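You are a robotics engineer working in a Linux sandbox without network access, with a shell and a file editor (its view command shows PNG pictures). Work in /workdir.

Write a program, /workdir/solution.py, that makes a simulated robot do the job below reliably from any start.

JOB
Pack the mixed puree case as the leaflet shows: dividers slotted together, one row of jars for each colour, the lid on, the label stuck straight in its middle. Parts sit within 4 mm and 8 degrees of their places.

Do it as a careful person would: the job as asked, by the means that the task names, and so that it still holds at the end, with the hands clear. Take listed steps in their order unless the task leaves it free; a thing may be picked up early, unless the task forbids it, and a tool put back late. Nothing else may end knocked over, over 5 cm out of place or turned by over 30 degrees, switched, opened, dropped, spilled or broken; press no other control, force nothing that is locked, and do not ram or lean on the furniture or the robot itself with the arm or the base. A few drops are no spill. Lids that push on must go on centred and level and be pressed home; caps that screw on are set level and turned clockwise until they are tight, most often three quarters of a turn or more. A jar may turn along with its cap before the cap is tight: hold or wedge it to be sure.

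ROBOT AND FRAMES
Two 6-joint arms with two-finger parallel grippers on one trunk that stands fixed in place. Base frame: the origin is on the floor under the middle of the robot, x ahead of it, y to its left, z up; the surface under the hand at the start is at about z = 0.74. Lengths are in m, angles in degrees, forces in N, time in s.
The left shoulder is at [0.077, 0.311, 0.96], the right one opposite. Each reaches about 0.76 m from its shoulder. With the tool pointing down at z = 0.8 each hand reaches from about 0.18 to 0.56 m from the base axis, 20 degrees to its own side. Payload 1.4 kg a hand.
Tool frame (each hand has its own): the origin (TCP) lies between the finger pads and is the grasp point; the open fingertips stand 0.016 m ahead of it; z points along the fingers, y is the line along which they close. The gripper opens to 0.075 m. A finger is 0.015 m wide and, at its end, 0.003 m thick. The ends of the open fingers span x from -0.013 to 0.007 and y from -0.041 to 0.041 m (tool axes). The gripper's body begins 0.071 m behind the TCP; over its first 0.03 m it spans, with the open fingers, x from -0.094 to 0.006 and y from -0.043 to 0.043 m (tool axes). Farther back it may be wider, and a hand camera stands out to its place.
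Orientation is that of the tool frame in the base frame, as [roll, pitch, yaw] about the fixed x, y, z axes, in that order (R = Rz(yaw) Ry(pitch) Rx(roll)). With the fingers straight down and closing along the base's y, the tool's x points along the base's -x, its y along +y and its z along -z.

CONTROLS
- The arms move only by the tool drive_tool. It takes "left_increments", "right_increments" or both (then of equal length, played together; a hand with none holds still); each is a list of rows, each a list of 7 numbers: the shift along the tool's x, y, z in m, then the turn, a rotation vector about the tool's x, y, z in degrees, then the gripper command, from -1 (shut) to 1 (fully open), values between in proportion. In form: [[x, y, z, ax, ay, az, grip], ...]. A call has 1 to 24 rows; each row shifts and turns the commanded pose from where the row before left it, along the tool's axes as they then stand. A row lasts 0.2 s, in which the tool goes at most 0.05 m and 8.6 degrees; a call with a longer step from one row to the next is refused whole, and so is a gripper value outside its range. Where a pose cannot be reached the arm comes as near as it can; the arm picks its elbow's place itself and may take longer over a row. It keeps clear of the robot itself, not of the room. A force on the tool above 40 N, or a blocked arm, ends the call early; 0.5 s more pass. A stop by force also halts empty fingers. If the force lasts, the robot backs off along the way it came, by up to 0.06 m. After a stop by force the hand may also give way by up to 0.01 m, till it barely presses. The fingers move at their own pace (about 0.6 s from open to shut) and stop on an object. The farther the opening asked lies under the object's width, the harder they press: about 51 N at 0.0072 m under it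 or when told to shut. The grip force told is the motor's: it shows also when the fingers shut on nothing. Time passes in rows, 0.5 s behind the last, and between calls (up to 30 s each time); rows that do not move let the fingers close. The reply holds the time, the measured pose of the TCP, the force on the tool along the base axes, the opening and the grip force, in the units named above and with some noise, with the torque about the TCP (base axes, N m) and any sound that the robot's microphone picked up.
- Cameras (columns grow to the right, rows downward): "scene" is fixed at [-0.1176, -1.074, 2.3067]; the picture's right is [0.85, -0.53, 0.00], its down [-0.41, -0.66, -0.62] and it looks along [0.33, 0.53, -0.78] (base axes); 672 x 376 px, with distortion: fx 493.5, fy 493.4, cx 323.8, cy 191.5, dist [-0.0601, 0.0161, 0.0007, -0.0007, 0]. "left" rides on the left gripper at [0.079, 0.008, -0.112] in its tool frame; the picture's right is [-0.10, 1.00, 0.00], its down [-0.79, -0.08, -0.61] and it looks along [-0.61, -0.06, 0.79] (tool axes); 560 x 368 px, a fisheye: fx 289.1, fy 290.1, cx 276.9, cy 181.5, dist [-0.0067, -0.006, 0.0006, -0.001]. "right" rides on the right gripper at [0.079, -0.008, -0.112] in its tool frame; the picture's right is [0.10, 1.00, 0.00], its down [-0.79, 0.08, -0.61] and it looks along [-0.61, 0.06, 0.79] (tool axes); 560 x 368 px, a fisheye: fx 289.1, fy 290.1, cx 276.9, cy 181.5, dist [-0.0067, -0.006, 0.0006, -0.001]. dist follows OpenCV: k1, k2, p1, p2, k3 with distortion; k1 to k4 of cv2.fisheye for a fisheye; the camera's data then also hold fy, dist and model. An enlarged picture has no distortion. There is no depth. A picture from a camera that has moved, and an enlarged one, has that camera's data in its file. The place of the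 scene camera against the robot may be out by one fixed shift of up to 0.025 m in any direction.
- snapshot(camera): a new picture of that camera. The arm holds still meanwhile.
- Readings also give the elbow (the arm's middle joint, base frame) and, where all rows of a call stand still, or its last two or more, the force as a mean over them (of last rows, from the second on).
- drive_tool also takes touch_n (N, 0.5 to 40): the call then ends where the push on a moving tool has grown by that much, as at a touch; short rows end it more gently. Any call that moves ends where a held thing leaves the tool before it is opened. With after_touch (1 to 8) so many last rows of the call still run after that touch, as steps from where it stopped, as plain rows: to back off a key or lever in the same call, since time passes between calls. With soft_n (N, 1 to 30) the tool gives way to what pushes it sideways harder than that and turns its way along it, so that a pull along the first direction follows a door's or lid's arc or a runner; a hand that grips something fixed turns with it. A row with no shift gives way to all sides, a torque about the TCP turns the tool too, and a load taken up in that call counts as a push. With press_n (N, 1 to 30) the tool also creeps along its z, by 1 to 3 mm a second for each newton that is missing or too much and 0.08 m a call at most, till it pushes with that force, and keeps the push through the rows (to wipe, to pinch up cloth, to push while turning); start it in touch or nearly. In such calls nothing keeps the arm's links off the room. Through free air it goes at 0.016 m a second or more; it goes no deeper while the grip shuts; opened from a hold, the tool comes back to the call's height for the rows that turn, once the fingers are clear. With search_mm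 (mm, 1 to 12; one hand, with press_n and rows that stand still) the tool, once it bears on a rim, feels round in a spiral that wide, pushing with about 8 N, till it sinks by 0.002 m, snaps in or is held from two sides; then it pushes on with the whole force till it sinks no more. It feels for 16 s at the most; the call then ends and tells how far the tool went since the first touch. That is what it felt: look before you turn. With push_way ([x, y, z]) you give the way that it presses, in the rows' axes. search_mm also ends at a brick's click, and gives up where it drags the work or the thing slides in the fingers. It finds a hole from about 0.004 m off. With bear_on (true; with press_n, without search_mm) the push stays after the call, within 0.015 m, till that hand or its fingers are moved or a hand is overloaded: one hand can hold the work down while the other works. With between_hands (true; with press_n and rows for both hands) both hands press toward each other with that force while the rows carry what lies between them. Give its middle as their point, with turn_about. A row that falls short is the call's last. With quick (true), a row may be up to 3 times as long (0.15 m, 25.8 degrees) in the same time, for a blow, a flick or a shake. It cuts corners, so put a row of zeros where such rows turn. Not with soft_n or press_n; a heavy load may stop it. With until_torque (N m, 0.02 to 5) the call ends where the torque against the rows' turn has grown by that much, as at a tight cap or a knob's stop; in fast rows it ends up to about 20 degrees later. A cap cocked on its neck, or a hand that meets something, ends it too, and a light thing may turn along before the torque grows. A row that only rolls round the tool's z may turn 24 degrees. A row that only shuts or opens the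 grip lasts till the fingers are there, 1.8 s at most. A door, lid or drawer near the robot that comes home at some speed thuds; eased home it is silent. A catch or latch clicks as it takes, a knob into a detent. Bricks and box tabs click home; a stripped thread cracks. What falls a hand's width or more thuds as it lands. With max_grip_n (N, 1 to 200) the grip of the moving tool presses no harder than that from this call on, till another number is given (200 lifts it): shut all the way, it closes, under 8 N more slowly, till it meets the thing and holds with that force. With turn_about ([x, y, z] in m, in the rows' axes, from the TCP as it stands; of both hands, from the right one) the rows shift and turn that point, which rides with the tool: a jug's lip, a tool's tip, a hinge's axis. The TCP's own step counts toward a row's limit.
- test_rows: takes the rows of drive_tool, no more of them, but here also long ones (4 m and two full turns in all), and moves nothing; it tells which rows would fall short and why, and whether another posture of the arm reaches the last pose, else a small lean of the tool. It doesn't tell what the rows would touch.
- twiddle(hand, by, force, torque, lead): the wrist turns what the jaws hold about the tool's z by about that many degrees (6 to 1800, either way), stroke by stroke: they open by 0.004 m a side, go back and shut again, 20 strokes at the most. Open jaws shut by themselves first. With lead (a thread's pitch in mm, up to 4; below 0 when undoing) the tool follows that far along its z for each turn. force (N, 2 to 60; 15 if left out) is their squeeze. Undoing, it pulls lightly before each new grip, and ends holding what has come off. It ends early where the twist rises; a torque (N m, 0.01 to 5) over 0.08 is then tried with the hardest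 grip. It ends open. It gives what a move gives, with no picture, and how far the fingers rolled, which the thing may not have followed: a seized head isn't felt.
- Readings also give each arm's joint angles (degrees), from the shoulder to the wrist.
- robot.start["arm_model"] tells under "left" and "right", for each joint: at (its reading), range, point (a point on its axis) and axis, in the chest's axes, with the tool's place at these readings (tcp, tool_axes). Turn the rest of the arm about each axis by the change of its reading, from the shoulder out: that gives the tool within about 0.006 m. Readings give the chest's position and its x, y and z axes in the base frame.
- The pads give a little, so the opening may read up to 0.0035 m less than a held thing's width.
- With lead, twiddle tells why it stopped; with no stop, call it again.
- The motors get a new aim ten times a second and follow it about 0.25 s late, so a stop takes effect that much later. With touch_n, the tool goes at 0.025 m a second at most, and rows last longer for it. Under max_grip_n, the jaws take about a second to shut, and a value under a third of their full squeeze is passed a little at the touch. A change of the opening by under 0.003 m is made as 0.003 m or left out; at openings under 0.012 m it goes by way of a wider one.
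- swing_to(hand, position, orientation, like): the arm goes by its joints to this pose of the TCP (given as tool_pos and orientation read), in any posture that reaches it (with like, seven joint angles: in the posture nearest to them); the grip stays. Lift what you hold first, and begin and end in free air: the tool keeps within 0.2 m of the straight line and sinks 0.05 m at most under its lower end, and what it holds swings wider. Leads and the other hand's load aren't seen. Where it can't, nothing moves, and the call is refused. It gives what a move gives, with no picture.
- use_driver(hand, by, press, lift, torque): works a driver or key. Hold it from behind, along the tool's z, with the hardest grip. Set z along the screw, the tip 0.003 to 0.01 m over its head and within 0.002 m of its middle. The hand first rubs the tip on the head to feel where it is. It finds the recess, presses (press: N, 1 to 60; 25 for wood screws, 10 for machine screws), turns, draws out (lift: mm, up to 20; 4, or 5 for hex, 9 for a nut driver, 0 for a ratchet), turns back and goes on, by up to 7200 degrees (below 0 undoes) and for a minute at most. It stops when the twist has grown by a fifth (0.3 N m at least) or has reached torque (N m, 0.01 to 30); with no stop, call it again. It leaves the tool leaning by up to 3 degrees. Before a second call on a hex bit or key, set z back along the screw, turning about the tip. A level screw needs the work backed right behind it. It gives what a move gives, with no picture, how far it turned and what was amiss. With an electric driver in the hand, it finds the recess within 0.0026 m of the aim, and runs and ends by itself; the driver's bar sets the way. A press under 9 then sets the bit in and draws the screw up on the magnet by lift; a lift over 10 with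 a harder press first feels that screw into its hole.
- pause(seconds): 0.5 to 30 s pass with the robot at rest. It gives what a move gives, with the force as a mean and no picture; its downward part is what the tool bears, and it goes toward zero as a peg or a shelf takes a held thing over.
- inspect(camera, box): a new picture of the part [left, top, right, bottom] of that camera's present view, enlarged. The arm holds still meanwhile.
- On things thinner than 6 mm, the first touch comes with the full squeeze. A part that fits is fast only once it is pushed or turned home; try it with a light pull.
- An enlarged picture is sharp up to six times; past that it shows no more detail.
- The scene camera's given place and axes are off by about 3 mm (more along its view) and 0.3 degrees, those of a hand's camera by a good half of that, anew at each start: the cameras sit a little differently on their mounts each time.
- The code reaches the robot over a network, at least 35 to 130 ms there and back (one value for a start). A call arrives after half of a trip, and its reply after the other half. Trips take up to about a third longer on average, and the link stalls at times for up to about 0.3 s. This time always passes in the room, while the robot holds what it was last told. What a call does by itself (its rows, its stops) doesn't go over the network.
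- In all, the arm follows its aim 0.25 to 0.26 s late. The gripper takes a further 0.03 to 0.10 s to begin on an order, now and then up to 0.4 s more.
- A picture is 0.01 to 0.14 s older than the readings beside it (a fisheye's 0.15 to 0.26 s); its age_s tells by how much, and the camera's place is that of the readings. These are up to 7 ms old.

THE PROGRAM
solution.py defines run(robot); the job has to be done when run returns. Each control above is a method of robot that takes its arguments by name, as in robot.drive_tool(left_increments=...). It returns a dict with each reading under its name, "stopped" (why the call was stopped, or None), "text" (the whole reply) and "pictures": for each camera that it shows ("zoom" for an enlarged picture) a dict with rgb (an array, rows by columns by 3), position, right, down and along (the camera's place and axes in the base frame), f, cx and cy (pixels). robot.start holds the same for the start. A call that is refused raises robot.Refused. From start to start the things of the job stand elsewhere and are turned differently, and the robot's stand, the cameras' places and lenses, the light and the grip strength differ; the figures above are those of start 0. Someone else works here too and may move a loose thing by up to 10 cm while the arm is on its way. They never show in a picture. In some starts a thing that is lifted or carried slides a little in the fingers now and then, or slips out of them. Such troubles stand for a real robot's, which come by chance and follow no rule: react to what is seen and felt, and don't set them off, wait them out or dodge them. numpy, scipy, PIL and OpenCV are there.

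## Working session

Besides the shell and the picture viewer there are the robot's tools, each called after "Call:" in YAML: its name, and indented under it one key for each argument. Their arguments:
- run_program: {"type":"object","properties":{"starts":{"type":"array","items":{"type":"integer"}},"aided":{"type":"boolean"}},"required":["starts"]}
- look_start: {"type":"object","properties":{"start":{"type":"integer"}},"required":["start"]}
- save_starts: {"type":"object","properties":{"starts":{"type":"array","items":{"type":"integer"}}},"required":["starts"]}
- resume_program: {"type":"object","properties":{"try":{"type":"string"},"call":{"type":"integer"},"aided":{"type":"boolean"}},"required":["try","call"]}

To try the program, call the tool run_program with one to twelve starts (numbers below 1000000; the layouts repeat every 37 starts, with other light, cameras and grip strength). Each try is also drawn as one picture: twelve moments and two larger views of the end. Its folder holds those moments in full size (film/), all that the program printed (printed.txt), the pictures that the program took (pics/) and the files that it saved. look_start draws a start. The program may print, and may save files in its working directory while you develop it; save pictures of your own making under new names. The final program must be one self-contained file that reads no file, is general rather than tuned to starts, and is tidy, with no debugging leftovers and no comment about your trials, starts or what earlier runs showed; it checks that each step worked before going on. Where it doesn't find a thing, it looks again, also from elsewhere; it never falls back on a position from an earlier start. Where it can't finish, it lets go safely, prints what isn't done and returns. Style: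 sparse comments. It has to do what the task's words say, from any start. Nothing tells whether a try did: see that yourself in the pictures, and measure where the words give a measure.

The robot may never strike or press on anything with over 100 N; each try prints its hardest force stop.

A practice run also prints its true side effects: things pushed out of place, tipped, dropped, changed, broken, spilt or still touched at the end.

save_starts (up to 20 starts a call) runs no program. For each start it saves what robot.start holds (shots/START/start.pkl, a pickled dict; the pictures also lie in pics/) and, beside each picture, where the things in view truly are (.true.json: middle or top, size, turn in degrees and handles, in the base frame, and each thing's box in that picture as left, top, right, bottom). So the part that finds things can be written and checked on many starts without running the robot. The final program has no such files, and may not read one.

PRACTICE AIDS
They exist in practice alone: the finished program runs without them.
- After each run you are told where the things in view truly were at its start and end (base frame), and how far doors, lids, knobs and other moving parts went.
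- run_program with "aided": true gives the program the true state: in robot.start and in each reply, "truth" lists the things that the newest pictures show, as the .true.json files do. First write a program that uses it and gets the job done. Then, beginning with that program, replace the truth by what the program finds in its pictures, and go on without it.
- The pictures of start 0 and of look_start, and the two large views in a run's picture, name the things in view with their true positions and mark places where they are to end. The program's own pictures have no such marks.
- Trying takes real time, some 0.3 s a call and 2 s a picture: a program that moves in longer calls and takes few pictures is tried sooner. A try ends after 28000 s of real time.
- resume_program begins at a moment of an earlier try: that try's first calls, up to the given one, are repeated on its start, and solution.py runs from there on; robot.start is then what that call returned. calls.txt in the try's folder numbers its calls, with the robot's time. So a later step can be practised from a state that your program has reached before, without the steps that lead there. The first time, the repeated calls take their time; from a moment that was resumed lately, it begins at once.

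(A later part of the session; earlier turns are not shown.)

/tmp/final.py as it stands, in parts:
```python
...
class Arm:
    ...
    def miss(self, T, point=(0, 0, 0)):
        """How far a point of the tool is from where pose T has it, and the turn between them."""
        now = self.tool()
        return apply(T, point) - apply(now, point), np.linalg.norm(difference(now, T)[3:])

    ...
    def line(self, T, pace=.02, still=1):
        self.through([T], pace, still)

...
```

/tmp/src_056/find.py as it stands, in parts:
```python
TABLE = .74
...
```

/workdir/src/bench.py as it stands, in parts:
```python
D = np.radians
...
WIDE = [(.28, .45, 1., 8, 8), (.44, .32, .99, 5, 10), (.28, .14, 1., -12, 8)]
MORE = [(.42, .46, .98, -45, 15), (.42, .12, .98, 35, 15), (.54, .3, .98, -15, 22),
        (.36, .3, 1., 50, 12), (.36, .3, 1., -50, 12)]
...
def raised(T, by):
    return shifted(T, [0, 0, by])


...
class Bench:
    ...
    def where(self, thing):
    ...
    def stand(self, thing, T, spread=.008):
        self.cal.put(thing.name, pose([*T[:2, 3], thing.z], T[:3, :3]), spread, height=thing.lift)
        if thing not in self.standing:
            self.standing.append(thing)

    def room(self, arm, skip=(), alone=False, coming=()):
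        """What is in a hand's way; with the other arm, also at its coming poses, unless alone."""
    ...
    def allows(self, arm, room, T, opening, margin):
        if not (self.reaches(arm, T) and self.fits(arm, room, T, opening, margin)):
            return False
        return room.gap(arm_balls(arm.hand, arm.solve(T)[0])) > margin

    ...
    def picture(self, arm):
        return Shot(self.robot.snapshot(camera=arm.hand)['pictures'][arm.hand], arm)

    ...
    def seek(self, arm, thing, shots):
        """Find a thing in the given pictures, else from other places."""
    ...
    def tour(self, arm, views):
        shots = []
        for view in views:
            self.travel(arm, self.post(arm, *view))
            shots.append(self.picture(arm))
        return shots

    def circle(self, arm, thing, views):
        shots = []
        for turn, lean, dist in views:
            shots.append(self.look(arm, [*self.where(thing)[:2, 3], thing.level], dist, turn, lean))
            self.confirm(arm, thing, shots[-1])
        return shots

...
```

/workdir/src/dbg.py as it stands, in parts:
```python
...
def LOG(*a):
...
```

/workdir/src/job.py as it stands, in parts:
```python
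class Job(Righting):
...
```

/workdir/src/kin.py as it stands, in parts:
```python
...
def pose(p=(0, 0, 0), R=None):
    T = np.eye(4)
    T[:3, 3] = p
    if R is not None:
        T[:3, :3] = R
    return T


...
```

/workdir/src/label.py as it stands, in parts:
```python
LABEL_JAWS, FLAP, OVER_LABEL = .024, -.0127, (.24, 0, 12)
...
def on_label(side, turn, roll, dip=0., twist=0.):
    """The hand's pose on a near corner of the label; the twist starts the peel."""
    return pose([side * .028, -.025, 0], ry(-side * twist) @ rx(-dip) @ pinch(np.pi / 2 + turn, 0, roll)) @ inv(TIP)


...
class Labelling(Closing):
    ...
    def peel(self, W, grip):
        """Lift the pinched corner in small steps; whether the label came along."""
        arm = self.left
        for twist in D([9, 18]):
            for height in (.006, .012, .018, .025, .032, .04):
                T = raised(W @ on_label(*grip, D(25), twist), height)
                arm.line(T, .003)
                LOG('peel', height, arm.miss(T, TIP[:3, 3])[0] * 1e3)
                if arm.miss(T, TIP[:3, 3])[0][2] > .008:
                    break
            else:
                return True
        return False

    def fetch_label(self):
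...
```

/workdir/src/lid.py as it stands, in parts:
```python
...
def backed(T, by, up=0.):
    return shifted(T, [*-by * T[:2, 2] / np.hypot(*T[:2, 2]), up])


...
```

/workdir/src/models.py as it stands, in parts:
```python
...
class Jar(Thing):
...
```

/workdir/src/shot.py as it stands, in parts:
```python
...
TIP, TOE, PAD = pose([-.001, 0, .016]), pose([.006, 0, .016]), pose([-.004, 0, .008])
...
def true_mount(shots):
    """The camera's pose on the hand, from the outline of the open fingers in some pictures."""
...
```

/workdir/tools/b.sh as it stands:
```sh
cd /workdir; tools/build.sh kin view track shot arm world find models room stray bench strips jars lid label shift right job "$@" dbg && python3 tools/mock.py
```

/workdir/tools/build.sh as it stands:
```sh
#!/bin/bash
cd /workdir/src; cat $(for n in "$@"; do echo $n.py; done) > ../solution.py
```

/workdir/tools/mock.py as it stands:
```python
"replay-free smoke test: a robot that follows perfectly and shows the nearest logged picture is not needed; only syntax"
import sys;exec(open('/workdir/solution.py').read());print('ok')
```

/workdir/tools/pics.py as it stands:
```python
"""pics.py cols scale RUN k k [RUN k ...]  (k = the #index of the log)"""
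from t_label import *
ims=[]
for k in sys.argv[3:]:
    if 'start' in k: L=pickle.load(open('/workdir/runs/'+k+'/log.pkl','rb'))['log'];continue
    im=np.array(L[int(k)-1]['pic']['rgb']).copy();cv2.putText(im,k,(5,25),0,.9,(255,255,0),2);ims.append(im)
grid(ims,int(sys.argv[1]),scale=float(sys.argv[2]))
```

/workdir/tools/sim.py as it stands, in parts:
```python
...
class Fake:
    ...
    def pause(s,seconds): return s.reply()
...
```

```bash
cd /workdir; cat src/shift.py
```

```text
WALL_JAWS = .016
STANDARDS = (7, .11, 1.9), (99, .075, 50)


def wall_grips():
    """The hand's poses on the top of the case's walls."""
    c = Case
    places = [(x, (c.B + c.OUTER[1]) / 2, 0) for x in (0, -c.PITCH, c.PITCH, -.09, .09)]
    places += [((c.A + c.OUTER[0]) / 2, y, np.pi / 2) for y in (0, -c.PITCH / 2, c.PITCH / 2, -.06, .06)]
    for (x, y, heading), F, back, tilt in product(places, (pose(), HALF_TURN), (0, np.pi), D([16, 5, 28, 40])):
        yield F @ pose([x, y, c.H - .013], aim(heading + back, tilt)) @ inv(TIP)


class Shifting(Labelling):
    """Slides the case a little where the hands can't do all the work at its place."""

    def imagine(self, case, gone=()):
        """A copy of what is known, with the case at another pose and some things gone from the table."""
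        trial = copy(self)
        trial.cal, trial.packed = copy(self.cal), dict(self.packed)
        trial.standing = [thing for thing in self.standing if thing not in gone]
        trial.cal.x, trial.cal.P = self.cal.x.copy(), self.cal.P.copy()
        trial.cal.put('case', case)
        return trial

    def loaded(self):
        return sum(thing.weight for thing in self.packed) > .4

    def can_pick(self, jar, gone=()):
        P = self.where(jar)[:3, 3]
        return any(any(self.holds(arm, self.room(arm, [jar, *gone], True), P, WIDE_JAWS + .004))
                   for arm in self.arms.values())

    def shadowed(self, case, spare=0.):
        """The jars that the case would keep the hands from, at a pose or that much nearer to them."""
        jars = []
        for jar in self.standing:
            way = (self.where(jar) - case)[:3, 3]
            if isinstance(jar, Jar) and np.linalg.norm(way) < .3:
                trial = self.imagine(shifted(case, spare * way / np.linalg.norm(way)))
                trial.margin += 5 * spare
                if not trial.can_pick(jar) and self.can_pick(jar, [self.case, *self.packed]):
                    jars.append(jar)
        return jars

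    def workable(self, case, lid_holds, margin, strain, gone=()):
        """Whether all that is left to do can be done with the case at that pose."""
        trial, arm = self.imagine(case, self.jars), self.right
        trial.margin = margin
        if arm.held is self.lid:
            if not trial.lid_put(lid_paths(arm.in_hand), trial.room(arm, alone=True), strain):
                return False
        elif not any(trial.lid_plans(lid_holds, strain)):
            return False
        trial.standing = [thing for thing in self.standing if thing not in gone]
        for strip in self.strips:
            if strip in self.rack.strips and not trial.plan_strip(strip):
                return False
            if arm.held is strip and not trial.strip_seats(strip, inv(arm.in_hand)):
                return False
            trial.packed[strip] = self.seat(strip)
        trial = trial.imagine(case, self.jars)
        for colour in Jar.HUES:
            jars = [jar for jar in self.jars if jar.colour == colour and jar not in self.packed]
            trial.packed.update(zip(jars, self.open_cells(colour)))
            for jar in jars:
                cell = trial.packed.pop(jar)
                if not any(trial.puts(cell)):
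                    return False
                trial.packed[jar] = cell
        return any(trial.label_plans(raised(case, Case.H + Lid.WALL)))

    def in_the_way(self, case):
        """The things that the case would meet on its way to a pose."""
        stages = [between(self.where(self.case), case, s) for s in (.25, .5, .75, 1)]
        balls = np.concatenate([carry(T, outline_balls(Case.solids)) for T in stages])
        met = []
        for thing in self.standing:
            T = self.where(thing)
            if isinstance(thing, Jar):
                if np.hypot(*(balls[:, :2] - T[:2, 3]).T).min() < .04:
                    met.append(thing)
            elif thing is not self.case:
                if (abs(apply(inv(T), balls[:, :3])[:, :2]) < thing.GROUND).all(1).any():
                    met.append(thing)
        return met

    def plan_shift(self, budget, *demands):
        """The nearest pose of the case that suits, the jars in its way, and a hand's grip to slide it by."""
        C, turns = self.where(self.case), [0] if self.loaded() else range(-24, 25, 8)
        steps = np.array([0, .015, .03, .044, .06, .08, .1, .125, .15, .18])
        moves = [(np.hypot(dx, dy) / .04 + 1.5 * (np.hypot(dx, dy) > .045) + abs(turn) / 25, dx, dy, turn) for turn in turns
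                 for dx in np.r_[steps, -steps[1:]] for dy in (0, .03, -.03, .06, -.06, .1, -.1)]
        best, deadline = (budget, None), time.process_time() + 90
        for cost, dx, dy, turn in sorted(moves)[1:]:
            if cost > best[0] or time.process_time() > deadline:
                break
            T = pose(C[:3, 3] + [dx, dy, 0], rz(D(turn)) @ C[:3, :3])
            met = self.in_the_way(T)
            if cost + len(met) < best[0] and all(isinstance(thing, Jar) for thing in met) and self.workable(T, *demands, met):
                met += [jar for jar in self.shadowed(T, .012) if jar not in met]
                if cost + len(met) < best[0] and self.plan_slide(T, met) and all(self.plan_clear(jar, T) for jar in met):
                    best = cost + len(met), (T, met)
        return best[1]

    def plan_slide(self, case, gone=()):
        """A free hand and its grip on a wall for sliding the case to a pose."""
        C, load, plans = self.where(self.case), sum(thing.weight for thing in self.packed), []
        way = (inv(C) @ case)[:3, 3]
        for arm in self.arms.values():
            rooms = [trial.room(arm, gone, True) for trial in (self, self.imagine(case))]
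            for G in wall_grips() if not arm.held else ():
                if all(self.reaches(arm, T @ G, .04) and self.fits(arm, room, T @ G, WALL_JAWS, .001)
                       for T, room in zip((C, case), rooms)):
                    lever = abs(np.cross(way, G[:3, 3])[2]) / (np.linalg.norm(way) + .001)
                    plans.append(((.3 + load) * lever / .03 + .2 / min(arm.solve(T @ G)[1] for T in (C, case)), arm, G))
        return self.choose(plans) if plans else None

    def plan_clear(self, jar, case):
        """A way to stand a jar where the case won't meet it: hand, tilt, heading, spot and heading there."""
        picks, later = self.picks(jar), self.imagine(case)
        clear = {tuple(P) for P in later.free_spots(jar)}
        spots = [P for P in self.free_spots(jar) if picks and tuple(P) in clear]
        for P in sorted(spots, key=lambda P: np.linalg.norm(P - self.where(jar)[:3, 3]) + 4 * max(reach(P) - .45, 0)):
            there = self.picks(jar, P)
            ways = [(picks[key][0] + there[key][0], key) for key in picks if key in there and not key[0].held]
            if ways and later.picks(jar, P):
                key = min(ways, key=lambda way: way[0])[1]
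                return *key, picks[key][1], P, there[key][1]
        return None

    def clear_jar(self, jar, case):
        plan = self.plan_clear(jar, case)
        if plan is None:
            raise Trouble(f'there is nowhere to put the {jar.name}')
        arm, tilt, heading, *there = plan
        LOG('clear', jar.name, there[0] * 1e3)
        self.lift_jar(arm, jar, heading, tilt)
        self.stand_jar(arm, jar, *there)

    def slide_case(self, case):
        plan = self.plan_slide(case)
        if plan is None:
            raise Trouble('there is no way to slide the case')
        arm, G = plan
        self.park(arm.partner)
        self.cal.loosen('case')
        self.circle(arm, self.case, [(0, 33, .24)])
        C = self.where(self.case)
        LOG('note', 'slide', arm.hand, C, case, G)
        arm.fingers(WALL_JAWS)
        self.travel(arm, raised(C @ G, .04))
        C = self.last_look(arm, self.case, .35)
        arm.line(C @ G, .006)
        arm.settle(C @ G, .0015)
        learnt = arm.bias.copy(), arm.friction.copy()
        try:
            if not .001 < arm.fingers(0, 40, 4) < .012:
                raise Trouble('the fingers missed the wall of the case')
            lead = np.zeros(3)
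            for _ in range(7):
                arm.line(shifted(case @ G, lead), .004)
                short = arm.miss(case @ G)[0] * [1, 1, 0]
                LOG('slid', arm.opening, short * 1e3, lead * 1e3)
                if np.linalg.norm(short) < .003 or short @ lead < 0:
                    break
                lead += short * min(1, .012 / np.linalg.norm(short))
        finally:
            arm.bias, arm.friction = learnt
            arm.relax()
            arm.fingers(WALL_JAWS, rows=3)
            self.stand(self.case, arm.tool() @ inv(G))
        arm.line(raised(arm.tool(), .05), .008)
        arm.fingers(.075)
        self.circle(arm, self.case, [(0, 33, .26), (25, 28, .22)])
        self.park(arm)

    def unblock(self):
        """Move a jar aside that keeps the hands from all jars of the next colour."""
        jars = [jar for jar in self.jars if jar in self.standing]
        due = [jar for jar in jars if jar.colour == jars[0].colour]
        if not any(map(self.can_pick, due)):
            for jar, other in product(due, jars[len(due):]):
                if self.can_pick(jar, [other]) and self.can_pick(other):
                    return self.clear_jar(other, self.where(self.case))

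    def arrange(self):
        """See to it that the case stands where the hands can finish it."""
        holds = self.lid_holds() if self.lid in self.standing else []
        for _ in range(4):
            case = self.where(self.case)
            standards, self.arranged = STANDARDS[self.arranged:], True
            for budget, margin, strain in standards:
                if self.workable(case, holds, .07, 1.1 * strain) and not self.shadowed(case, .002):
                    return
                if plan := self.plan_shift(budget, holds, margin, strain):
                    break
            else:
                return
            case, jars = plan
            for jar in jars:
                self.clear_jar(jar, case)
            self.slide_case(case)
```

```bash
cd /workdir; grep -h " peel " runs/06[3468]*/log.txt runs/07[023]*/log.txt | awk '{gsub(/[\[\]]/," "); if($3==0.006&&prev!=0.006&&NR>1){print line; line=""}; line=line" "$NF; prev=$3} END{print line}' | sort -k3 -n | awk '{printf "%s |", $0} NR%3==0{print ""}'; echo; sed -n '/#88\/445/,/#97\/468/p' runs/073_start31/log.txt | cut -c1-150 | head -20; cd tools; python pics.py 3 0.9 073_start31 85 87 88 89 90 91
```

```text
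 -3.1 -4.1 -4.8 -2.2 -0.8 -1.6 | -6.6 -1.1 -2.7 -1.9 -3.1 -0.7 | -1.7 -4.2 -2.6 -2.9 -2.6 -0.5 |
 -3.1 -2.4 -2.3 -1.5 -3.5 -0.2 | -9.3 1.1 -1.8 0.2 -1.3 1.4 | -0.6 -0.6 -1.3 -0. 0.8 0.1 |
 -3.5 0. -1.3 -1.5 -0.8 1. | -3.5 -0.3 -1. -0.1 -0.4 0.4 | -1.5 -0.1 -0.9 -0. -1.7 0.9 |
 -6.1 -5.2 -0.7 -0.1 -0.3 -1.6 | -2.2 0.2 -0.4 1.1 -0. -0.4 | -2. -1.5 -0.3 0.7 -0.5 0.9 |
 -5.3 2.3 -0.3 0.7 0.3 -0.8 | -1.1 -0. -0.2 2.3 3.2 -0.5 | -2.2 -1.5 -0.2 2.1 2.3 -0.4 |
 2.2 -0.9 -0.2 0.4 -1.8 0.1 | -2.8 -2.4 -0.1 1. 0.9 -0.8 | -6.3 -2.1 -0.1 -1.6 -0.5 -0.2 |
 4.7 8.8 | 5.2 10. | -0.9 -1.9 0.1 -0.7 0.1 -1.8 |
 -1.9 -3.6 0.2 0.7 -0.6 0.3 | -5.5 -0.3 0.3 2.7 1.1 1.1 | -0.9 2.4 0.4 1.8 0.2 -0.9 |
 -0.7 -0.2 0.5 -0.4 0.7 0. | -1.2 -1.6 0.5 1.7 0.1 0.7 | -0.8 0.1 0.9 2.9 1. 1.7 |
 -2.1 -2. 0.9 -0.4 0.4 -0.1 | -1.7 0.5 1. 0.1 0.6 -0.6 | -0.3 -0.7 1.1 -2.1 1.9 -0.9 |
 0.1 4.1 1.1 -0.5 1.2 0.3 | 0.3 4.8 1.2 1.3 -0.5 1.8 | -1.8 -1. 1.4 0.9 -1.1 0.6 |
 -0.6 2. 1.6 1.6 2.1 -1. | -0.9 4.1 1.6 10.7 | -5.9 -0.6 1.6 4.5 3. 0.6 |
 -0.8 4.1 1.7 -2.1 -2.8 -1.4 | -2.2 -2.2 1.8 2.2 0.6 1.8 | -2.8 -0.4 1.8 0.1 0.5 1.2 |
 -4. 3.3 1.9 -5.2 -0.7 -0.9 | 0.3 1.8 2. 0.4 -1.5 -0.6 | -2.8 -2.2 2.4 3.4 0.4 3.7 |
 -1.1 2. 2.7 3. 3.4 -0.1 | -0.4 -1.4 3.1 3.9 3.6 3.8 | -1.5 3. 3.8 1.6 -0.3 1.1 |
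 -4.4 -0.8 3.9 -0.4 -1.5 -0.3 | -1.3 0.8 4.1 3.5 0.8 1.9 | 5.7 4.7 4.3 5.8 2.7 1.2 |
 -1.3 0. 4.6 5.2 5.2 2.8 | -0.7 1.1 5.2 3.1 4.2 1.1 | -1.8 1.7 5.4 3.6 0.9 2.2 |
 1.2 3.9 5.4 3.2 -0.3 -1.5 | -1.3 3.3 6.3 4. 5.9 4.5 | -0.1 5. 6.6 9.6 |
 -1.2 -0.7 6.8 7.1 1. 4. | -2.6 -0.7 6.8 9.3 | -0.6 4.2 6.9 13.4 |
 -0.8 4.8 6.9 6. 4.3 2.7 | -3.4 1.9 7. 7.7 6.9 2.2 | -2.6 4.3 7.1 6.3 4.9 3.2 |
 -2.9 1.8 7.1 1.7 -0.2 1.6 | -0.8 3.9 7.3 7.3 4.6 3.9 | -2.8 3. 8. |
 -2.1 3.3 8.2 | -2.8 2.7 8.3 | -2.1 5.4 8.7 |
 -2.6 3.2 8.8 | -1.6 3.6 8.9 | -0.3 0.6 11.2 |
 3.4 7.3 11.9 | -1.5 4. 12.3 |
#88/445 note trouble the label does not come off its feeder
#88/445 state 13
#89/451 spot left label None 0.2842 (0.8110 0.1630 0.8150|[  0.   0. -48.])
#89/451 spot left label None 0.2646 (0.7150 0.2260 0.8150|[  0.   0. -60.])
#89/451 spot left label None 0.2506 (0.8290 0.1450 0.8150|[  0.   0. -48.])
#89/451 spot left label None 0.2481 (0.7840 0.0490 0.8150|[  0.   0. -54.])
#89/451 spot left label None 0.2406 (0.7960 0.1840 0.8150|[  0.   0. -48.])
#90/453 spot left label None 0.2824 (0.3490 0.4150 0.8150|[   0.    0. -126.])
#90/453 spot left label None 0.2463 (0.3340 0.6550 0.8150|[  0.   0. -78.])
#90/453 spot left label None 0.2436 (0.3430 0.2950 0.8150|[  0.   0. -90.])
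#90/453 spot left label None 0.2416 (0.4120 0.2800 0.8150|[  0.   0. -42.])
#90/453 spot left label None 0.236 (0.3430 0.5410 0.8150|[  0.   0. -84.])
#91/455 spot left label None 0.2834 (0.7150 0.3280 0.8150|[   0.    0. -114.])
#91/455 spot left label None 0.2345 (0.7570 0.3250 0.8150|[  0.   0. -96.])
#91/455 spot left label None 0.2232 (0.5740 0.2680 0.8150|[  0.   0. -48.])
#91/455 spot left label None 0.2177 (0.4960 0.3490 0.8150|[   0.    0. -138.])
#91/455 spot left label None 0.2033 (0.5230 0.1750 0.8150|[  0.   0. -42.])
#92/457 spot left label None 0.3421 (0.3490 0.3520 0.8150|[   0.    0. -132.])
#92/457 spot left label None 0.3322 (0.3940 0.4060 0.8150|[   0.    0. -132.])
#92/457 spot left label None 0.3211 (0.4750 0.3280 0.8150|[   0.    0. -138.])
```

View /tmp/m.png

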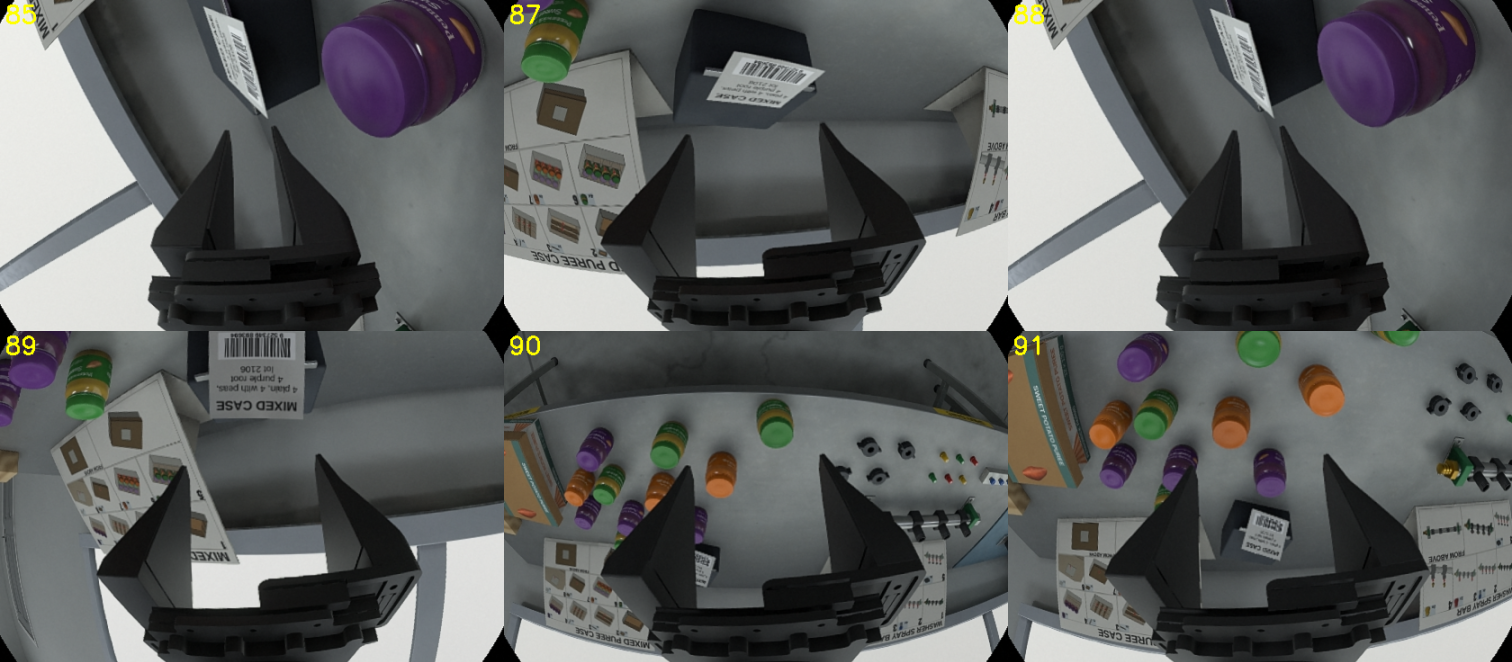

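```bash
cd /workdir; cat > src/xm.py <<'EOF'


def run(robot):
    global JOB
    job = JOB = Job(robot)
    left, right = job.left, job.right
    shots = job.tour(left, WIDE[::-1]); left.mount = true_mount(shots)
    job.seek(left, job.case, shots + job.tour(left, MORE[:2]))
    job.circle(left, job.case, [(0, 45, .28), (-40, 45, .28), (35, 35, .26)])
    job.seek(left, job.label, job.tour(left, MORE[:2]))
    job.circle(left, job.label, [(0, 35, .18)])
    job.count_jars = None
    for t in robot.start['truth']:
        if t['name'] == 'puree jar':
            j = Jar('green', len(job.standing)); job.stand(j, pose(t['centre'][:2] + [TABLE]))
    job.stand(job.lid, raised(job.where(job.case), .078))
    rng = np.random.default_rng(int(abs(robot.start['right_tool_pos'][0]) * 1e4))
    def plans(top):
        W = job.where(job.label); room = job.room(left, [job.label], True)
        for side, turn, roll in product((-1, 1), D([-8, 0, 8]), D([90, -90])):
            grip = side, side * turn, roll
            T = W @ on_label(*grip, D(25), D(9))
            if all(job.allows(left, room, P, LABEL_JAWS, .002) for P in [backed(T, .035), T, raised(T, .07)]):
                yield abs(turn + D(8)) + (side * roll < 0) + rng.uniform(0, .2), grip, pose(), D(29)
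    job.label_plans = plans
    def peel(W, grip):
        for height in (.006, .012, .018, .025, .032, .04, .048, .056, .064, .072):
            T = raised(W @ on_label(*grip, D(25), D(9)), height)
            left.line(T, .003)
            r = robot.pause(seconds=.5); d = left.miss(T, TIP[:3, 3])[0]
            tr = robot.snapshot(camera='left')['truth']
            LOG('peel', height, d * 1e3, np.array(r['left_wrist_force']), [(t['name'][-6:], t['centre'], t['yaw'], t['tilt']) for t in tr if 'label' in t['name']])
            if d[2] > .035: return False
        job.picture(left)
        return True
    job.peel = peel
    job.fetch_label()
EOF
tools/b.sh xm
```

```text
ok
```

Call:
run_program:
  starts: [20,31,57,99,1031]
  aided: true

```text
start 20: the program ran to its end; ended at 117 s after 78 calls; force stops 0; side effects: case label is still touched; case label does not stay where it was left; picture: runs/074_start20/film.png
truly, at the start (base frame, m): puree case middle [0.482, -0.04, 0.777], turned -101.0 degrees; long divider strip middle [0.423, -0.306, 0.772], turned -102.0 degrees; long divider strip middle [0.452, -0.312, 0.772], turned -102.0 degrees; short divider strip middle [0.482, -0.318, 0.773], turned -102.0 degrees; short divider strip middle [0.511, -0.324, 0.773], turned -102.0 degrees; short divider strip middle [0.54, -0.33, 0.773], turned -102.0 degrees; puree jar middle [0.545, 0.521, 0.774], turned 83.0 degrees; puree jar middle [0.71, 0.104, 0.774], turned 57.0 degrees; puree jar middle [0.466, 0.515, 0.774], turned 91.0 degrees; puree jar middle [0.721, -0.01, 0.774], turned -9.0 degrees; puree jar middle [0.392, 0.433, 0.774], turned -84.0 degrees; puree jar middle [0.515, 0.185, 0.774], turned 70.0 degrees;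 puree jar middle [0.668, 0.488, 0.774], turned -85.0 degrees; puree jar middle [0.421, 0.165, 0.774], turned -159.0 degrees; puree jar middle [0.572, 0.396, 0.774], turned -75.0 degrees; puree jar middle [0.511, 0.298, 0.774], turned 89.0 degrees
truly, at the end (base frame, m): puree case middle [0.482, -0.04, 0.777], turned -101.0 degrees; long divider strip middle [0.423, -0.306, 0.772], turned -102.0 degrees; long divider strip middle [0.452, -0.312, 0.772], turned -102.0 degrees; short divider strip middle [0.482, -0.318, 0.773], turned -102.0 degrees; short divider strip middle [0.511, -0.324, 0.773], turned -102.0 degrees; short divider strip middle [0.54, -0.33, 0.773], turned -102.0 degrees; puree jar middle [0.545, 0.521, 0.774], turned 83.0 degrees; puree jar middle [0.71, 0.104, 0.774], turned 57.0 degrees; puree jar middle [0.466, 0.515, 0.774], turned 91.0 degrees; puree jar middle [0.721, -0.01, 0.774], turned -9.0 degrees; puree jar middle [0.392, 0.433, 0.774], turned -84.0 degrees; puree jar middle [0.515, 0.185, 0.774], turned 70.0 degrees; puree jar middle [0.668, 0.488, 0.774], turned -85.0 degrees; puree jar middle [0.421, 0.165, 0.774], turned -159.0 degrees; puree jar middle [0.572, 0.396, 0.774], turned -75.0 degrees; puree jar middle [0.511, 0.298, 0.774], turned 89.0 degrees

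start 31: the program ran to its end; ended at 105 s after 72 calls; force stops 0; side effects: case label is still touched; case label does not stay where it was left; picture: runs/074_start31/film.png
truly, at the start (base frame, m): puree case middle [0.616, -0.095, 0.777], turned -172.0 degrees; long divider strip middle [0.402, -0.399, 0.772], turned -89.0 degrees; long divider strip middle [0.432, -0.399, 0.772], turned -89.0 degrees; short divider strip middle [0.462, -0.398, 0.773], turned -89.0 degrees; short divider strip middle [0.492, -0.398, 0.773], turned -89.0 degrees; short divider strip middle [0.522, -0.397, 0.773], turned -89.0 degrees; puree jar middle [0.483, 0.404, 0.774], turned -85.0 degrees; puree jar middle [0.531, 0.284, 0.774], turned -70.0 degrees; puree jar middle [0.411, -0.181, 0.774], turned 144.0 degrees; puree jar middle [0.515, 0.1, 0.774], turned 165.0 degrees; puree jar middle [0.38, 0.487, 0.774], turned -169.0 degrees; puree jar middle [0.692, 0.151, 0.774], turned 170.0 degrees; puree jar middle [0.42, 0.324, 0.774], turned 119.0 degrees; puree jar middle [0.508, 0.179, 0.774], turned 104.0 degrees; puree jar middle [0.628, 0.337, 0.774], turned 82.0 degrees; puree jar middle [0.422, 0.181, 0.774], turned 156.0 degrees
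truly, at the end (base frame, m): puree case middle [0.616, -0.095, 0.777], turned -172.0 degrees; long divider strip middle [0.402, -0.399, 0.772], turned -89.0 degrees; long divider strip middle [0.432, -0.399, 0.772], turned -89.0 degrees; short divider strip middle [0.462, -0.398, 0.773], turned -89.0 degrees; short divider strip middle [0.492, -0.398, 0.773], turned -89.0 degrees; short divider strip middle [0.522, -0.397, 0.773], turned -89.0 degrees; puree jar middle [0.483, 0.404, 0.774], turned -85.0 degrees; puree jar middle [0.531, 0.284, 0.774], turned -70.0 degrees; puree jar middle [0.411, -0.181, 0.774], turned 144.0 degrees; puree jar middle [0.515, 0.1, 0.774], turned 165.0 degrees; puree jar middle [0.38, 0.487, 0.774], turned -169.0 degrees; puree jar middle [0.692, 0.151, 0.774], turned 170.0 degrees; puree jar middle [0.42, 0.324, 0.774], turned 119.0 degrees; puree jar middle [0.508, 0.179, 0.774], turned 104.0 degrees; puree jar middle [0.628, 0.337, 0.774], turned 82.0 degrees; puree jar middle [0.422, 0.181, 0.774], turned 156.0 degrees

start 57: the program ran to its end; ended at 112 s after 74 calls; force stops 0; side effects: case label is still touched; case label does not stay where it was left; picture: runs/074_start57/film.png
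truly, at the start (base frame, m): puree case middle [0.482, -0.04, 0.777], turned -101.0 degrees; long divider strip middle [0.423, -0.306, 0.772], turned -102.0 degrees; long divider strip middle [0.452, -0.312, 0.772], turned -102.0 degrees; short divider strip middle [0.481, -0.318, 0.773], turned -102.0 degrees; short divider strip middle [0.511, -0.324, 0.773], turned -102.0 degrees; short divider strip middle [0.54, -0.33, 0.773], turned -102.0 degrees; puree jar middle [0.545, 0.521, 0.774], turned 83.0 degrees; puree jar middle [0.71, 0.104, 0.774], turned 57.0 degrees; puree jar middle [0.466, 0.515, 0.774], turned 91.0 degrees; puree jar middle [0.721, -0.01, 0.774], turned -9.0 degrees; puree jar middle [0.392, 0.433, 0.774], turned -84.0 degrees; puree jar middle [0.515, 0.185, 0.774], turned 70.0 degrees; puree jar middle [0.669, 0.487, 0.774], turned -86.0 degrees; puree jar middle [0.421, 0.164, 0.774], turned -159.0 degrees; puree jar middle [0.572, 0.396, 0.774], turned -75.0 degrees; puree jar middle [0.511, 0.297, 0.774], turned 89.0 degrees
truly, at the end (base frame, m): puree case middle [0.482, -0.04, 0.777], turned -101.0 degrees; long divider strip middle [0.423, -0.306, 0.772], turned -102.0 degrees; long divider strip middle [0.452, -0.312, 0.772], turned -102.0 degrees; short divider strip middle [0.481, -0.318, 0.773], turned -102.0 degrees; short divider strip middle [0.511, -0.324, 0.773], turned -102.0 degrees; short divider strip middle [0.54, -0.33, 0.773], turned -102.0 degrees; puree jar middle [0.545, 0.521, 0.774], turned 83.0 degrees; puree jar middle [0.71, 0.104, 0.774], turned 57.0 degrees; puree jar middle [0.466, 0.515, 0.774], turned 91.0 degrees; puree jar middle [0.721, -0.01, 0.774], turned -9.0 degrees; puree jar middle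 [0.392, 0.433, 0.774], turned -84.0 degrees; puree jar middle [0.515, 0.185, 0.774], turned 70.0 degrees; puree jar middle [0.669, 0.487, 0.774], turned -86.0 degrees; puree jar middle [0.421, 0.164, 0.774], turned -159.0 degrees; puree jar middle [0.572, 0.396, 0.774], turned -75.0 degrees; puree jar middle [0.511, 0.297, 0.774], turned 89.0 degrees

start 99: the program ran to its end; ended at 101 s after 72 calls; force stops 0; side effects: case label is still touched; case label does not stay where it was left; picture: runs/074_start99/film.png
truly, at the start (base frame, m): puree case middle [0.611, -0.109, 0.777], turned 6.0 degrees; long divider strip middle [0.385, -0.437, 0.772], turned -82.0 degrees; long divider strip middle [0.414, -0.433, 0.772], turned -82.0 degrees; short divider strip middle [0.444, -0.429, 0.773], turned -82.0 degrees; short divider strip middle [0.474, -0.425, 0.773], turned -82.0 degrees; short divider strip middle [0.503, -0.42, 0.773], turned -82.0 degrees; puree jar middle [0.403, 0.368, 0.774], turned -7.0 degrees; puree jar middle [0.486, 0.05, 0.774], turned -84.0 degrees; puree jar middle [0.478, 0.248, 0.774], turned -79.0 degrees; puree jar middle [0.629, 0.106, 0.774], turned 36.0 degrees; puree jar middle [0.484, 0.324, 0.774], turned 85.0 degrees; puree jar middle [0.403, -0.029, 0.774], turned -44.0 degrees; puree jar middle [0.739, 0.34, 0.774], turned 169.0 degrees; puree jar middle [0.489, -0.257, 0.774], turned -78.0 degrees; puree jar middle [0.576, 0.318, 0.774], turned 151.0 degrees; puree jar middle [0.57, 0.451, 0.774], turned 1.0 degrees
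truly, at the end (base frame, m): puree case middle [0.611, -0.109, 0.777], turned 6.0 degrees; long divider strip middle [0.385, -0.437, 0.772], turned -82.0 degrees; long divider strip middle [0.414, -0.433, 0.772], turned -82.0 degrees; short divider strip middle [0.444, -0.429, 0.773], turned -82.0 degrees; short divider strip middle [0.474, -0.425, 0.773], turned -82.0 degrees; short divider strip middle [0.503, -0.42, 0.773], turned -82.0 degrees; puree jar middle [0.403, 0.368, 0.774], turned -7.0 degrees; puree jar middle [0.486, 0.05, 0.774], turned -84.0 degrees; puree jar middle [0.478, 0.248, 0.774], turned -79.0 degrees; puree jar middle [0.629, 0.106, 0.774], turned 36.0 degrees; puree jar middle [0.484, 0.324, 0.774], turned 85.0 degrees; puree jar middle [0.403, -0.029, 0.774], turned -44.0 degrees; puree jar middle [0.739, 0.34, 0.774], turned 169.0 degrees; puree jar middle [0.489, -0.257, 0.774], turned -78.0 degrees; puree jar middle [0.576, 0.318, 0.774], turned 151.0 degrees; puree jar middle [0.57, 0.451, 0.774], turned 1.0 degrees

start 1031: the program ran to its end; ended at 105 s after 72 calls; force stops 0; side effects: case label is still touched; case label does not stay where it was left; picture: runs/074_start1031/film.png
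truly, at the start (base frame, m): puree case middle [0.448, 0.007, 0.777], turned 3.0 degrees; long divider strip middle [0.364, -0.254, 0.772], turned -89.0 degrees; long divider strip middle [0.394, -0.253, 0.772], turned -89.0 degrees; short divider strip middle [0.424, -0.252, 0.773], turned -89.0 degrees; short divider strip middle [0.454, -0.252, 0.773], turned -89.0 degrees; short divider strip middle [0.484, -0.251, 0.773], turned -89.0 degrees; puree jar middle [0.373, 0.572, 0.774], turned 176.0 degrees; puree jar middle [0.679, 0.087, 0.774], turned -120.0 degrees; puree jar middle [0.69, 0.22, 0.774], turned 113.0 degrees; puree jar middle [0.517, 0.566, 0.774], turned 71.0 degrees; puree jar middle [0.402, 0.375, 0.774], turned 131.0 degrees; puree jar middle [0.524, 0.219, 0.774], turned 54.0 degrees; puree jar middle [0.564, 0.392, 0.774], turned -92.0 degrees; puree jar middle [0.338, 0.207, 0.774], turned -56.0 degrees; puree jar middle [0.45, 0.463, 0.774], turned 148.0 degrees; puree jar middle [0.429, 0.209, 0.774], turned 83.0 degrees
truly, at the end (base frame, m): puree case middle [0.448, 0.007, 0.777], turned 3.0 degrees; long divider strip middle [0.364, -0.254, 0.772], turned -89.0 degrees; long divider strip middle [0.394, -0.253, 0.772], turned -89.0 degrees; short divider strip middle [0.424, -0.252, 0.773], turned -89.0 degrees; short divider strip middle [0.454, -0.252, 0.773], turned -89.0 degrees; short divider strip middle [0.484, -0.251, 0.773], turned -89.0 degrees; puree jar middle [0.373, 0.572, 0.774], turned 176.0 degrees; puree jar middle [0.679, 0.087, 0.774], turned -120.0 degrees; puree jar middle [0.69, 0.22, 0.774], turned 113.0 degrees; puree jar middle [0.517, 0.566, 0.774], turned 71.0 degrees; puree jar middle [0.402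, 0.375, 0.774], turned 131.0 degrees; puree jar middle [0.524, 0.219, 0.774], turned 54.0 degrees; puree jar middle [0.565, 0.393, 0.774], turned -92.0 degrees; puree jar middle [0.338, 0.207, 0.774], turned -56.0 degrees; puree jar middle [0.45, 0.463, 0.774], turned 148.0 degrees; puree jar middle [0.429, 0.209, 0.774], turned 83.0 degrees
```

```bash
cd /workdir; for s in 20 31 57 99 1031; do echo == $s; grep -E " (peel|note label plan)" runs/074_start$s/log.txt | cut -d' ' -f2- | sed "s/[(),']//g" | cut -c1-150; done
```

```text
== 20
note label plan 0.7411 0.3464 0.8154|[  0.    0.  -74.7] 1 [-8. 90. 29.]
peel 0.006 [-3.2  0.9 -0. ] [ 3.7  0.8 -3. ] []
peel 0.012 [-2.6 -0.4  0.7] [ 6.1 -0.5 -2.7] []
peel 0.018 [-0.6 -0.9  3.9] [ 5.5 -0.2 -3.1] []
peel 0.025 [ 1.6 -0.1  6.1] [ 5.8 -0.5 -3.1] []
peel 0.032 [ 0.9 -0.6  8. ] [ 0.2  0.2 -2.5] []
peel 0.04 [-0.3 -0.7  3.7] [ 4.9  0.  -2.3] []
peel 0.048 [ 0.6 -0.   3.4] [ 5.7 -0.4 -2.8] []
peel 0.056 [0.8 0.4 0.8] [ 0.5  0.9 -3. ] []
peel 0.064 [ 0.6 -0.3  2.3] [-1.   1.1 -2.2] []
peel 0.072 [ 0.2 -0.7  2.9] [-0.3  0.  -3.9] []
== 31
note label plan 0.7472 0.3244 0.8136|[   0.     0.  -110.9] -1 [  8. -90.  29.]
peel 0.006 [-2.1  1.3 -0.2] [ 4.1  0.8 -2.5] []
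peel 0.012 [-1.8 -0.1  4.3] [ 8.1  1.2 -3.3] []
peel 0.018 [-1.4  0.3  3.3] [ 7.   0.5 -3.3] []
peel 0.025 [0.7 1.5 4.5] [ 5.8  0.7 -2. ] []
peel 0.032 [1.7 0.6 6.3] [ 4.2  1.  -2.9] []
peel 0.04 [0.7 0.1 2.3] [ 4.9  2.5 -2.7] []
peel 0.048 [0.9 0.5 2.4] [ 2.6  0.8 -2.2] []
peel 0.056 [0.7 0.2 2.8] [-0.6  0.3 -2.5] []
peel 0.064 [0.8 0.2 1.8] [-0.6  0.6 -2.7] []
peel 0.072 [0.3 0.4 2. ] [-0.9  0.6 -2.7] []
== 57
note label plan 0.7405 0.3460 0.8157|[  0.    0.  -74.7] 1 [-8. 90. 29.]
peel 0.006 [-2.1 -1.9 -1.6] [ 5.8 -0.2 -3.1] []
peel 0.012 [-2.2 -1.4  0.3] [ 6.2  0.2 -3. ] []
peel 0.018 [-0.3 -0.   4.6] [ 5.1  0.3 -3.6] []
peel 0.025 [0.9 0.4 4.8] [ 4.6 -0.1 -2.4] []
peel 0.032 [1.2 0.4 6.9] [ 5.2 -0.7 -2.8] []
peel 0.04 [ 1.3 -0.6  4. ] [ 4.5  0.4 -2.5] []
peel 0.048 [0.6 0.7 0.9] [ 0.2 -0.3 -2.9] []
peel 0.056 [ 1.4 -0.3  1.4] [ 0.3  0.3 -1.9] []
peel 0.064 [ 0.8 -0.5  3.2] [-1.2  0.9 -1.7] []
peel 0.072 [0.4 0.4 2.4] [-1.4 -0.2 -3.2] []
== 99
note label plan 0.7863 0.2205 0.8138|[  0.    0.  -83.3] 1 [-8. 90. 29.]
peel 0.006 [-2.6 -0.8 -0.2] [ 5.3 -1.4 -3.1] []
peel 0.012 [-1.9 -0.7 -1.4] [ 5.7 -1.8 -2.9] []
peel 0.018 [ 1.2 -0.5  7. ] [ 7.  -0.7 -2.7] []
peel 0.025 [ 1.3 -0.5  4.7] [ 0.3  0.4 -2.3] []
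peel 0.032 [0.7 0.1 3.8] [-0.5  1.8 -2.3] []
peel 0.04 [0.7 0.3 2.5] [ 7.3 -0.9 -3. ] []
peel 0.048 [ 0.7 -0.4  3. ] [ 2.3 -0.1 -2. ] []
peel 0.056 [-0.2 -0.1 -0.5] [ 0.4 -1.5 -3.5] []
peel 0.064 [ 0.2 -0.4  2.3] [ 1.4 -0.4 -3.4] []
peel 0.072 [ 0.4 -0.3  0.4] [ 0.4  0.9 -2.4] []
== 1031
note label plan 0.6685 0.3695 0.8141|[  0.    0.  -69.5] -1 [  8. -90.  29.]
peel 0.006 [-2.8 -0.6 -6.3] [ 5.1  0.5 -3.1] []
peel 0.012 [0.6 0.1 2.2] [ 3.   0.1 -3.5] []
peel 0.018 [ 0.5 -0.2  1.2] [ 3.9 -0.4 -2.8] []
peel 0.025 [-0.  -0.3 -1.2] [ 3.   0.8 -2.7] []
peel 0.032 [ 0.5 -1.3 -0.5] [-0.5  0.3 -3.4] []
peel 0.04 [-0.4  0.1  0.9] [-0.8  0.2 -3.2] []
peel 0.048 [-0.4  0.3 -1.6] [ 3.4  0.5 -3.1] []
peel 0.056 [ 0.3 -0.3  0.8] [-0.2  0.7 -3.7] []
peel 0.064 [-0.6 -0.7 -0.1] [-0.5  0.8 -2.9] []
peel 0.072 [-0.  -0.5 -0.5] [-0.7  0.4 -2.4] []
```

```bash
cd /workdir; sed -i 's/if arm.miss(T, TIP\[:3, 3\])\[0\]\[2\] > .008:/if arm.miss(T, TIP[:3, 3])[0][2] > .017:/' src/label.py; grep -n "017" src/label.py; sed -n '/^#94\//,/^#150\//p' runs/073_start34/log.txt | grep -vE " (sink|spot|state|top|held|cap|slide|check right (purple|green|orange)|check left (purple|green|orange))" | cut -c1-140 | head -60; echo; grep -B6 "stopped right" runs/073_start29/log.txt | cut -c1-200;  grep -B6 "stopped right" runs/073_start36/log.txt | tail -7 | cut -c1-200
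```

```text
64:                if arm.miss(T, TIP[:3, 3])[0][2] > .017:
#94/396 check right case n96/96 odd0.8
#94/403 note trouble a pose is out of reach
#95/407 check left case n112/112 odd5.5
#95/407 check left case n112/112 odd2.9
#96/409 check left case n101/101 odd1.6
#97/412 check left case n105/105 odd0.6
#98/415 check left case n121/121 odd1.6
#98/418 slid 0.0035 [-3.9  1.7 -0. ] [0. 0. 0.]
#98/419 slid 0.0035 [ 2.9 -2.  -0. ] [-3.9  1.7  0. ]
#99/425 check left case n105/105 odd0.3
#100/427 check left case n94/94 odd1.1
#101/431 outlook 0.7917 0.5694
#102/433 check left case n75/75 odd0.2
#103/434 watch short strip 3 n92/97 odd3.8
#105/438 check right case n97/97 odd0.8
#105/462 note trouble a pose is out of reach
#106/467 check right case n108/108 odd1.5
#107/469 check right case n96/96 odd0.7
#113/484 check left case n106/106 odd0.4
#114/486 check left case n103/103 odd0.9
#120/501 check right lid n161/167 odd1.7
#121/503 check right lid n155/156 odd1.5
#121/503 note strain 1.687
#121/503 note lid plan (0.4581 -0.4782 0.7680|[0.  0.  2.5]) [-30. -90.  30.  18.]
#122/507 note trouble the lid is not where it was
#123/513 check right case n108/108 odd0.5
#124/515 check right case n96/96 odd1.1
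#133/536 check left case n105/105 odd0.5
#134/538 check left case n102/102 odd0.9
#143/559 check right lid n164/167 odd1.3
#144/561 check right lid n155/155 odd1.1
#144/561 note strain 2.05
#144/561 note lid plan (0.4580 -0.4776 0.7684|[0.  0.  2.6]) [-30. -90.  30.  18.]
#145/565 note trouble the lid is not where it was
#146/571 check right case n108/108 odd0.4
#147/573 check right case n96/96 odd0.6
#156/594 check left case n106/106 odd0.6
#157/596 check left case n102/102 odd1.0
#166/617 check right lid n164/172 odd1.4
#167/619 check right lid n162/165 odd1.4
#167/619 note strain 2.057
#167/619 note lid plan (0.4550 -0.4176 0.7686|[0.  0.  2.5]) [-15.  90.  36.  18.]
#168/623 check right lid n115/116 odd1.0
#168/627 pinched 0.0422 0.04696
#168/631 outlook 0.7321 0.5821
#169/633 check left case n131/131 odd1.3
#170/636 watch lid n165/173 odd1.1
#170/636 check left case n61/61 odd0.8
#171/638 watch lid n173/181 odd0.4
#171/639 lid 2 [ 0.5  0.4 -3.2] [-0.3 -0.1 -2. ]
#171/640 lid 3 [ 0.5  0.1 -0. ] [ 0.1 -0.4 -0.4]
#171/641 lid 4 [ 1.2  0.8 -1.3] [ 0.4 -0.4 -1.9]
#172/648 lid on n135/137 odd4.8
#172/648 corners [21.  -0.3 20.2 -1.1] [-1.5 19.6]
#172/652 press [-6.  17.1 -0.8]
#173/658 lid on n142/142 odd3.3
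#173/658 corners [20.3  0.1 19.9 -0.3] [1.4 9. ]
#173/662 press [-3.1  7.8 -0.4]
#174/668 lid on n142/142 odd2.7
#174/668 corners [19.6 -0.1 19.5 -0.2] [3. 3.]

#31/118 top long strip 1 n31/31 odd0.7
#31/118 state 18
#32/121 check right rack n141/141 odd1.6
#32/121 note forced long strip 2 -3
#33/124 check right rack n141/143 odd2.2
#33/132 text ['stopped in row 1 (right hand): the force on the tool passed its limit at 40 N (the readings are from after the stop); the commanded pose is now the measured one']
#33/132 stopped right stopped in row 1 (right hand): the force on the tool passed its limit at 40 N (the readings are from after the stop); the commanded pose is now the measured one
#139/577 sink 3.5 [ 0.5  0.4 -4.2]
#139/578 sink 2.3 [ 0.9  0.7 -4.3]
#139/579 sink 3.5 [ 0.7  0.7 -5.5]
#139/580 sink 3.0 [ 0.2 -0.5 -5. ]
#139/581 sink 2.7 [-0.4 -0.2 -4.7]
#139/584 text ['stopped in row 2 (right hand): the force on the tool passed its limit at 40 N (the readings are from after the stop); the commanded pose is now the measured one']
#139/584 stopped right stopped in row 2 (right hand): the force on the tool passed its limit at 40 N (the readings are from after the stop); the commanded pose is now the measured one
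```

```bash
cd /workdir; ls -d runs/0[4-7]*/ | wc -l; grep -E "note (lost|loose)" runs/0[4-7]*/log.txt | grep "note lost" | sed -E 's/runs\///; s/\/log.txt:#[0-9]+\/[0-9]+ note lost//; s/ (the|None).*//' | awk '{printf "%s; ", $0}'; echo; grep -h "note trouble" runs/06[2-8]*/log.txt runs/070*/log.txt | sed -E 's/^[^ ]* note trouble //; s/(purple|green|orange) jar ./JAR/; s/(long|short) strip ./STRIP/' | cut -c1-70 | sort | uniq -c | sort -rn; ls -d runs/06[2-8]* runs/070* | wc -l
```

```text
170
043_start2 purple jar 2 stopped in row 10 (right hand):; 043_start7 green jar 3 stopped in row 5 (left hand):; 048_start10 lid stopped in row 22 (right hand):; 048_start14 purple jar 1 stopped in row 9 (right hand):; 049_start13 short strip 3 stopped in row 8 (right hand):; 049_start15 purple jar 4 stopped in row 10 (left hand):; 050_start14 green jar 1 stopped in row 7 (left hand):; 050_start17 purple jar 3 stopped in row 9 (right hand):; 051_start7 purple jar 3 stopped in row 10 (left hand):; 056_start41 green jar 3 stopped in row 10 (right hand):; 056_start44 purple jar 4 stopped in row 9 (left hand):; 056_start45 lid stopped in row 4 (right hand):; 056_start50 orange jar 4 stopped in row 7 (right hand):; 057_start42 purple jar 2; 057_start42 green jar 2; 059_start56 purple jar 4; 059_start56 purple jar 4; 059_start77 purple jar 4; 062_start77 green jar 2; 062_start79 green jar 2; 062_start81 green jar 1; 063_start22 green jar 4; 063_start23 purple jar 1; 063_start23 orange jar 3; 064_start60 purple jar 2; 066_start112 orange jar 1; 066_start115 purple jar 1; 066_start91 lid; 066_start96 green jar 2; 068_start116 orange jar 1; 068_start119 orange jar 3; 068_start98 green jar 4; 068_start98 orange jar 3; 070_start36 long strip 1; 073_start36 green jar 4; 
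     14 the JAR slipped out
     13 the JAR is not where it was
      8 the STRIP is caught on its way
      7 the label is not where it was
      7 a pose is out of reach
      4 the case is not seen under the lid
      2 the label is not seen on the lid
      2 the case is not to be seen
      1 there is no way to bring the JAR to its cell
      1 the lid slipped out
      1 the lid is held back on its way
      1 the label does not come off its feeder
      1 the fingers missed the lid
      1 the fingers missed the cap of the JAR
      1 the STRIP slipped out
      1 the JAR is not seen in its cell
57
```

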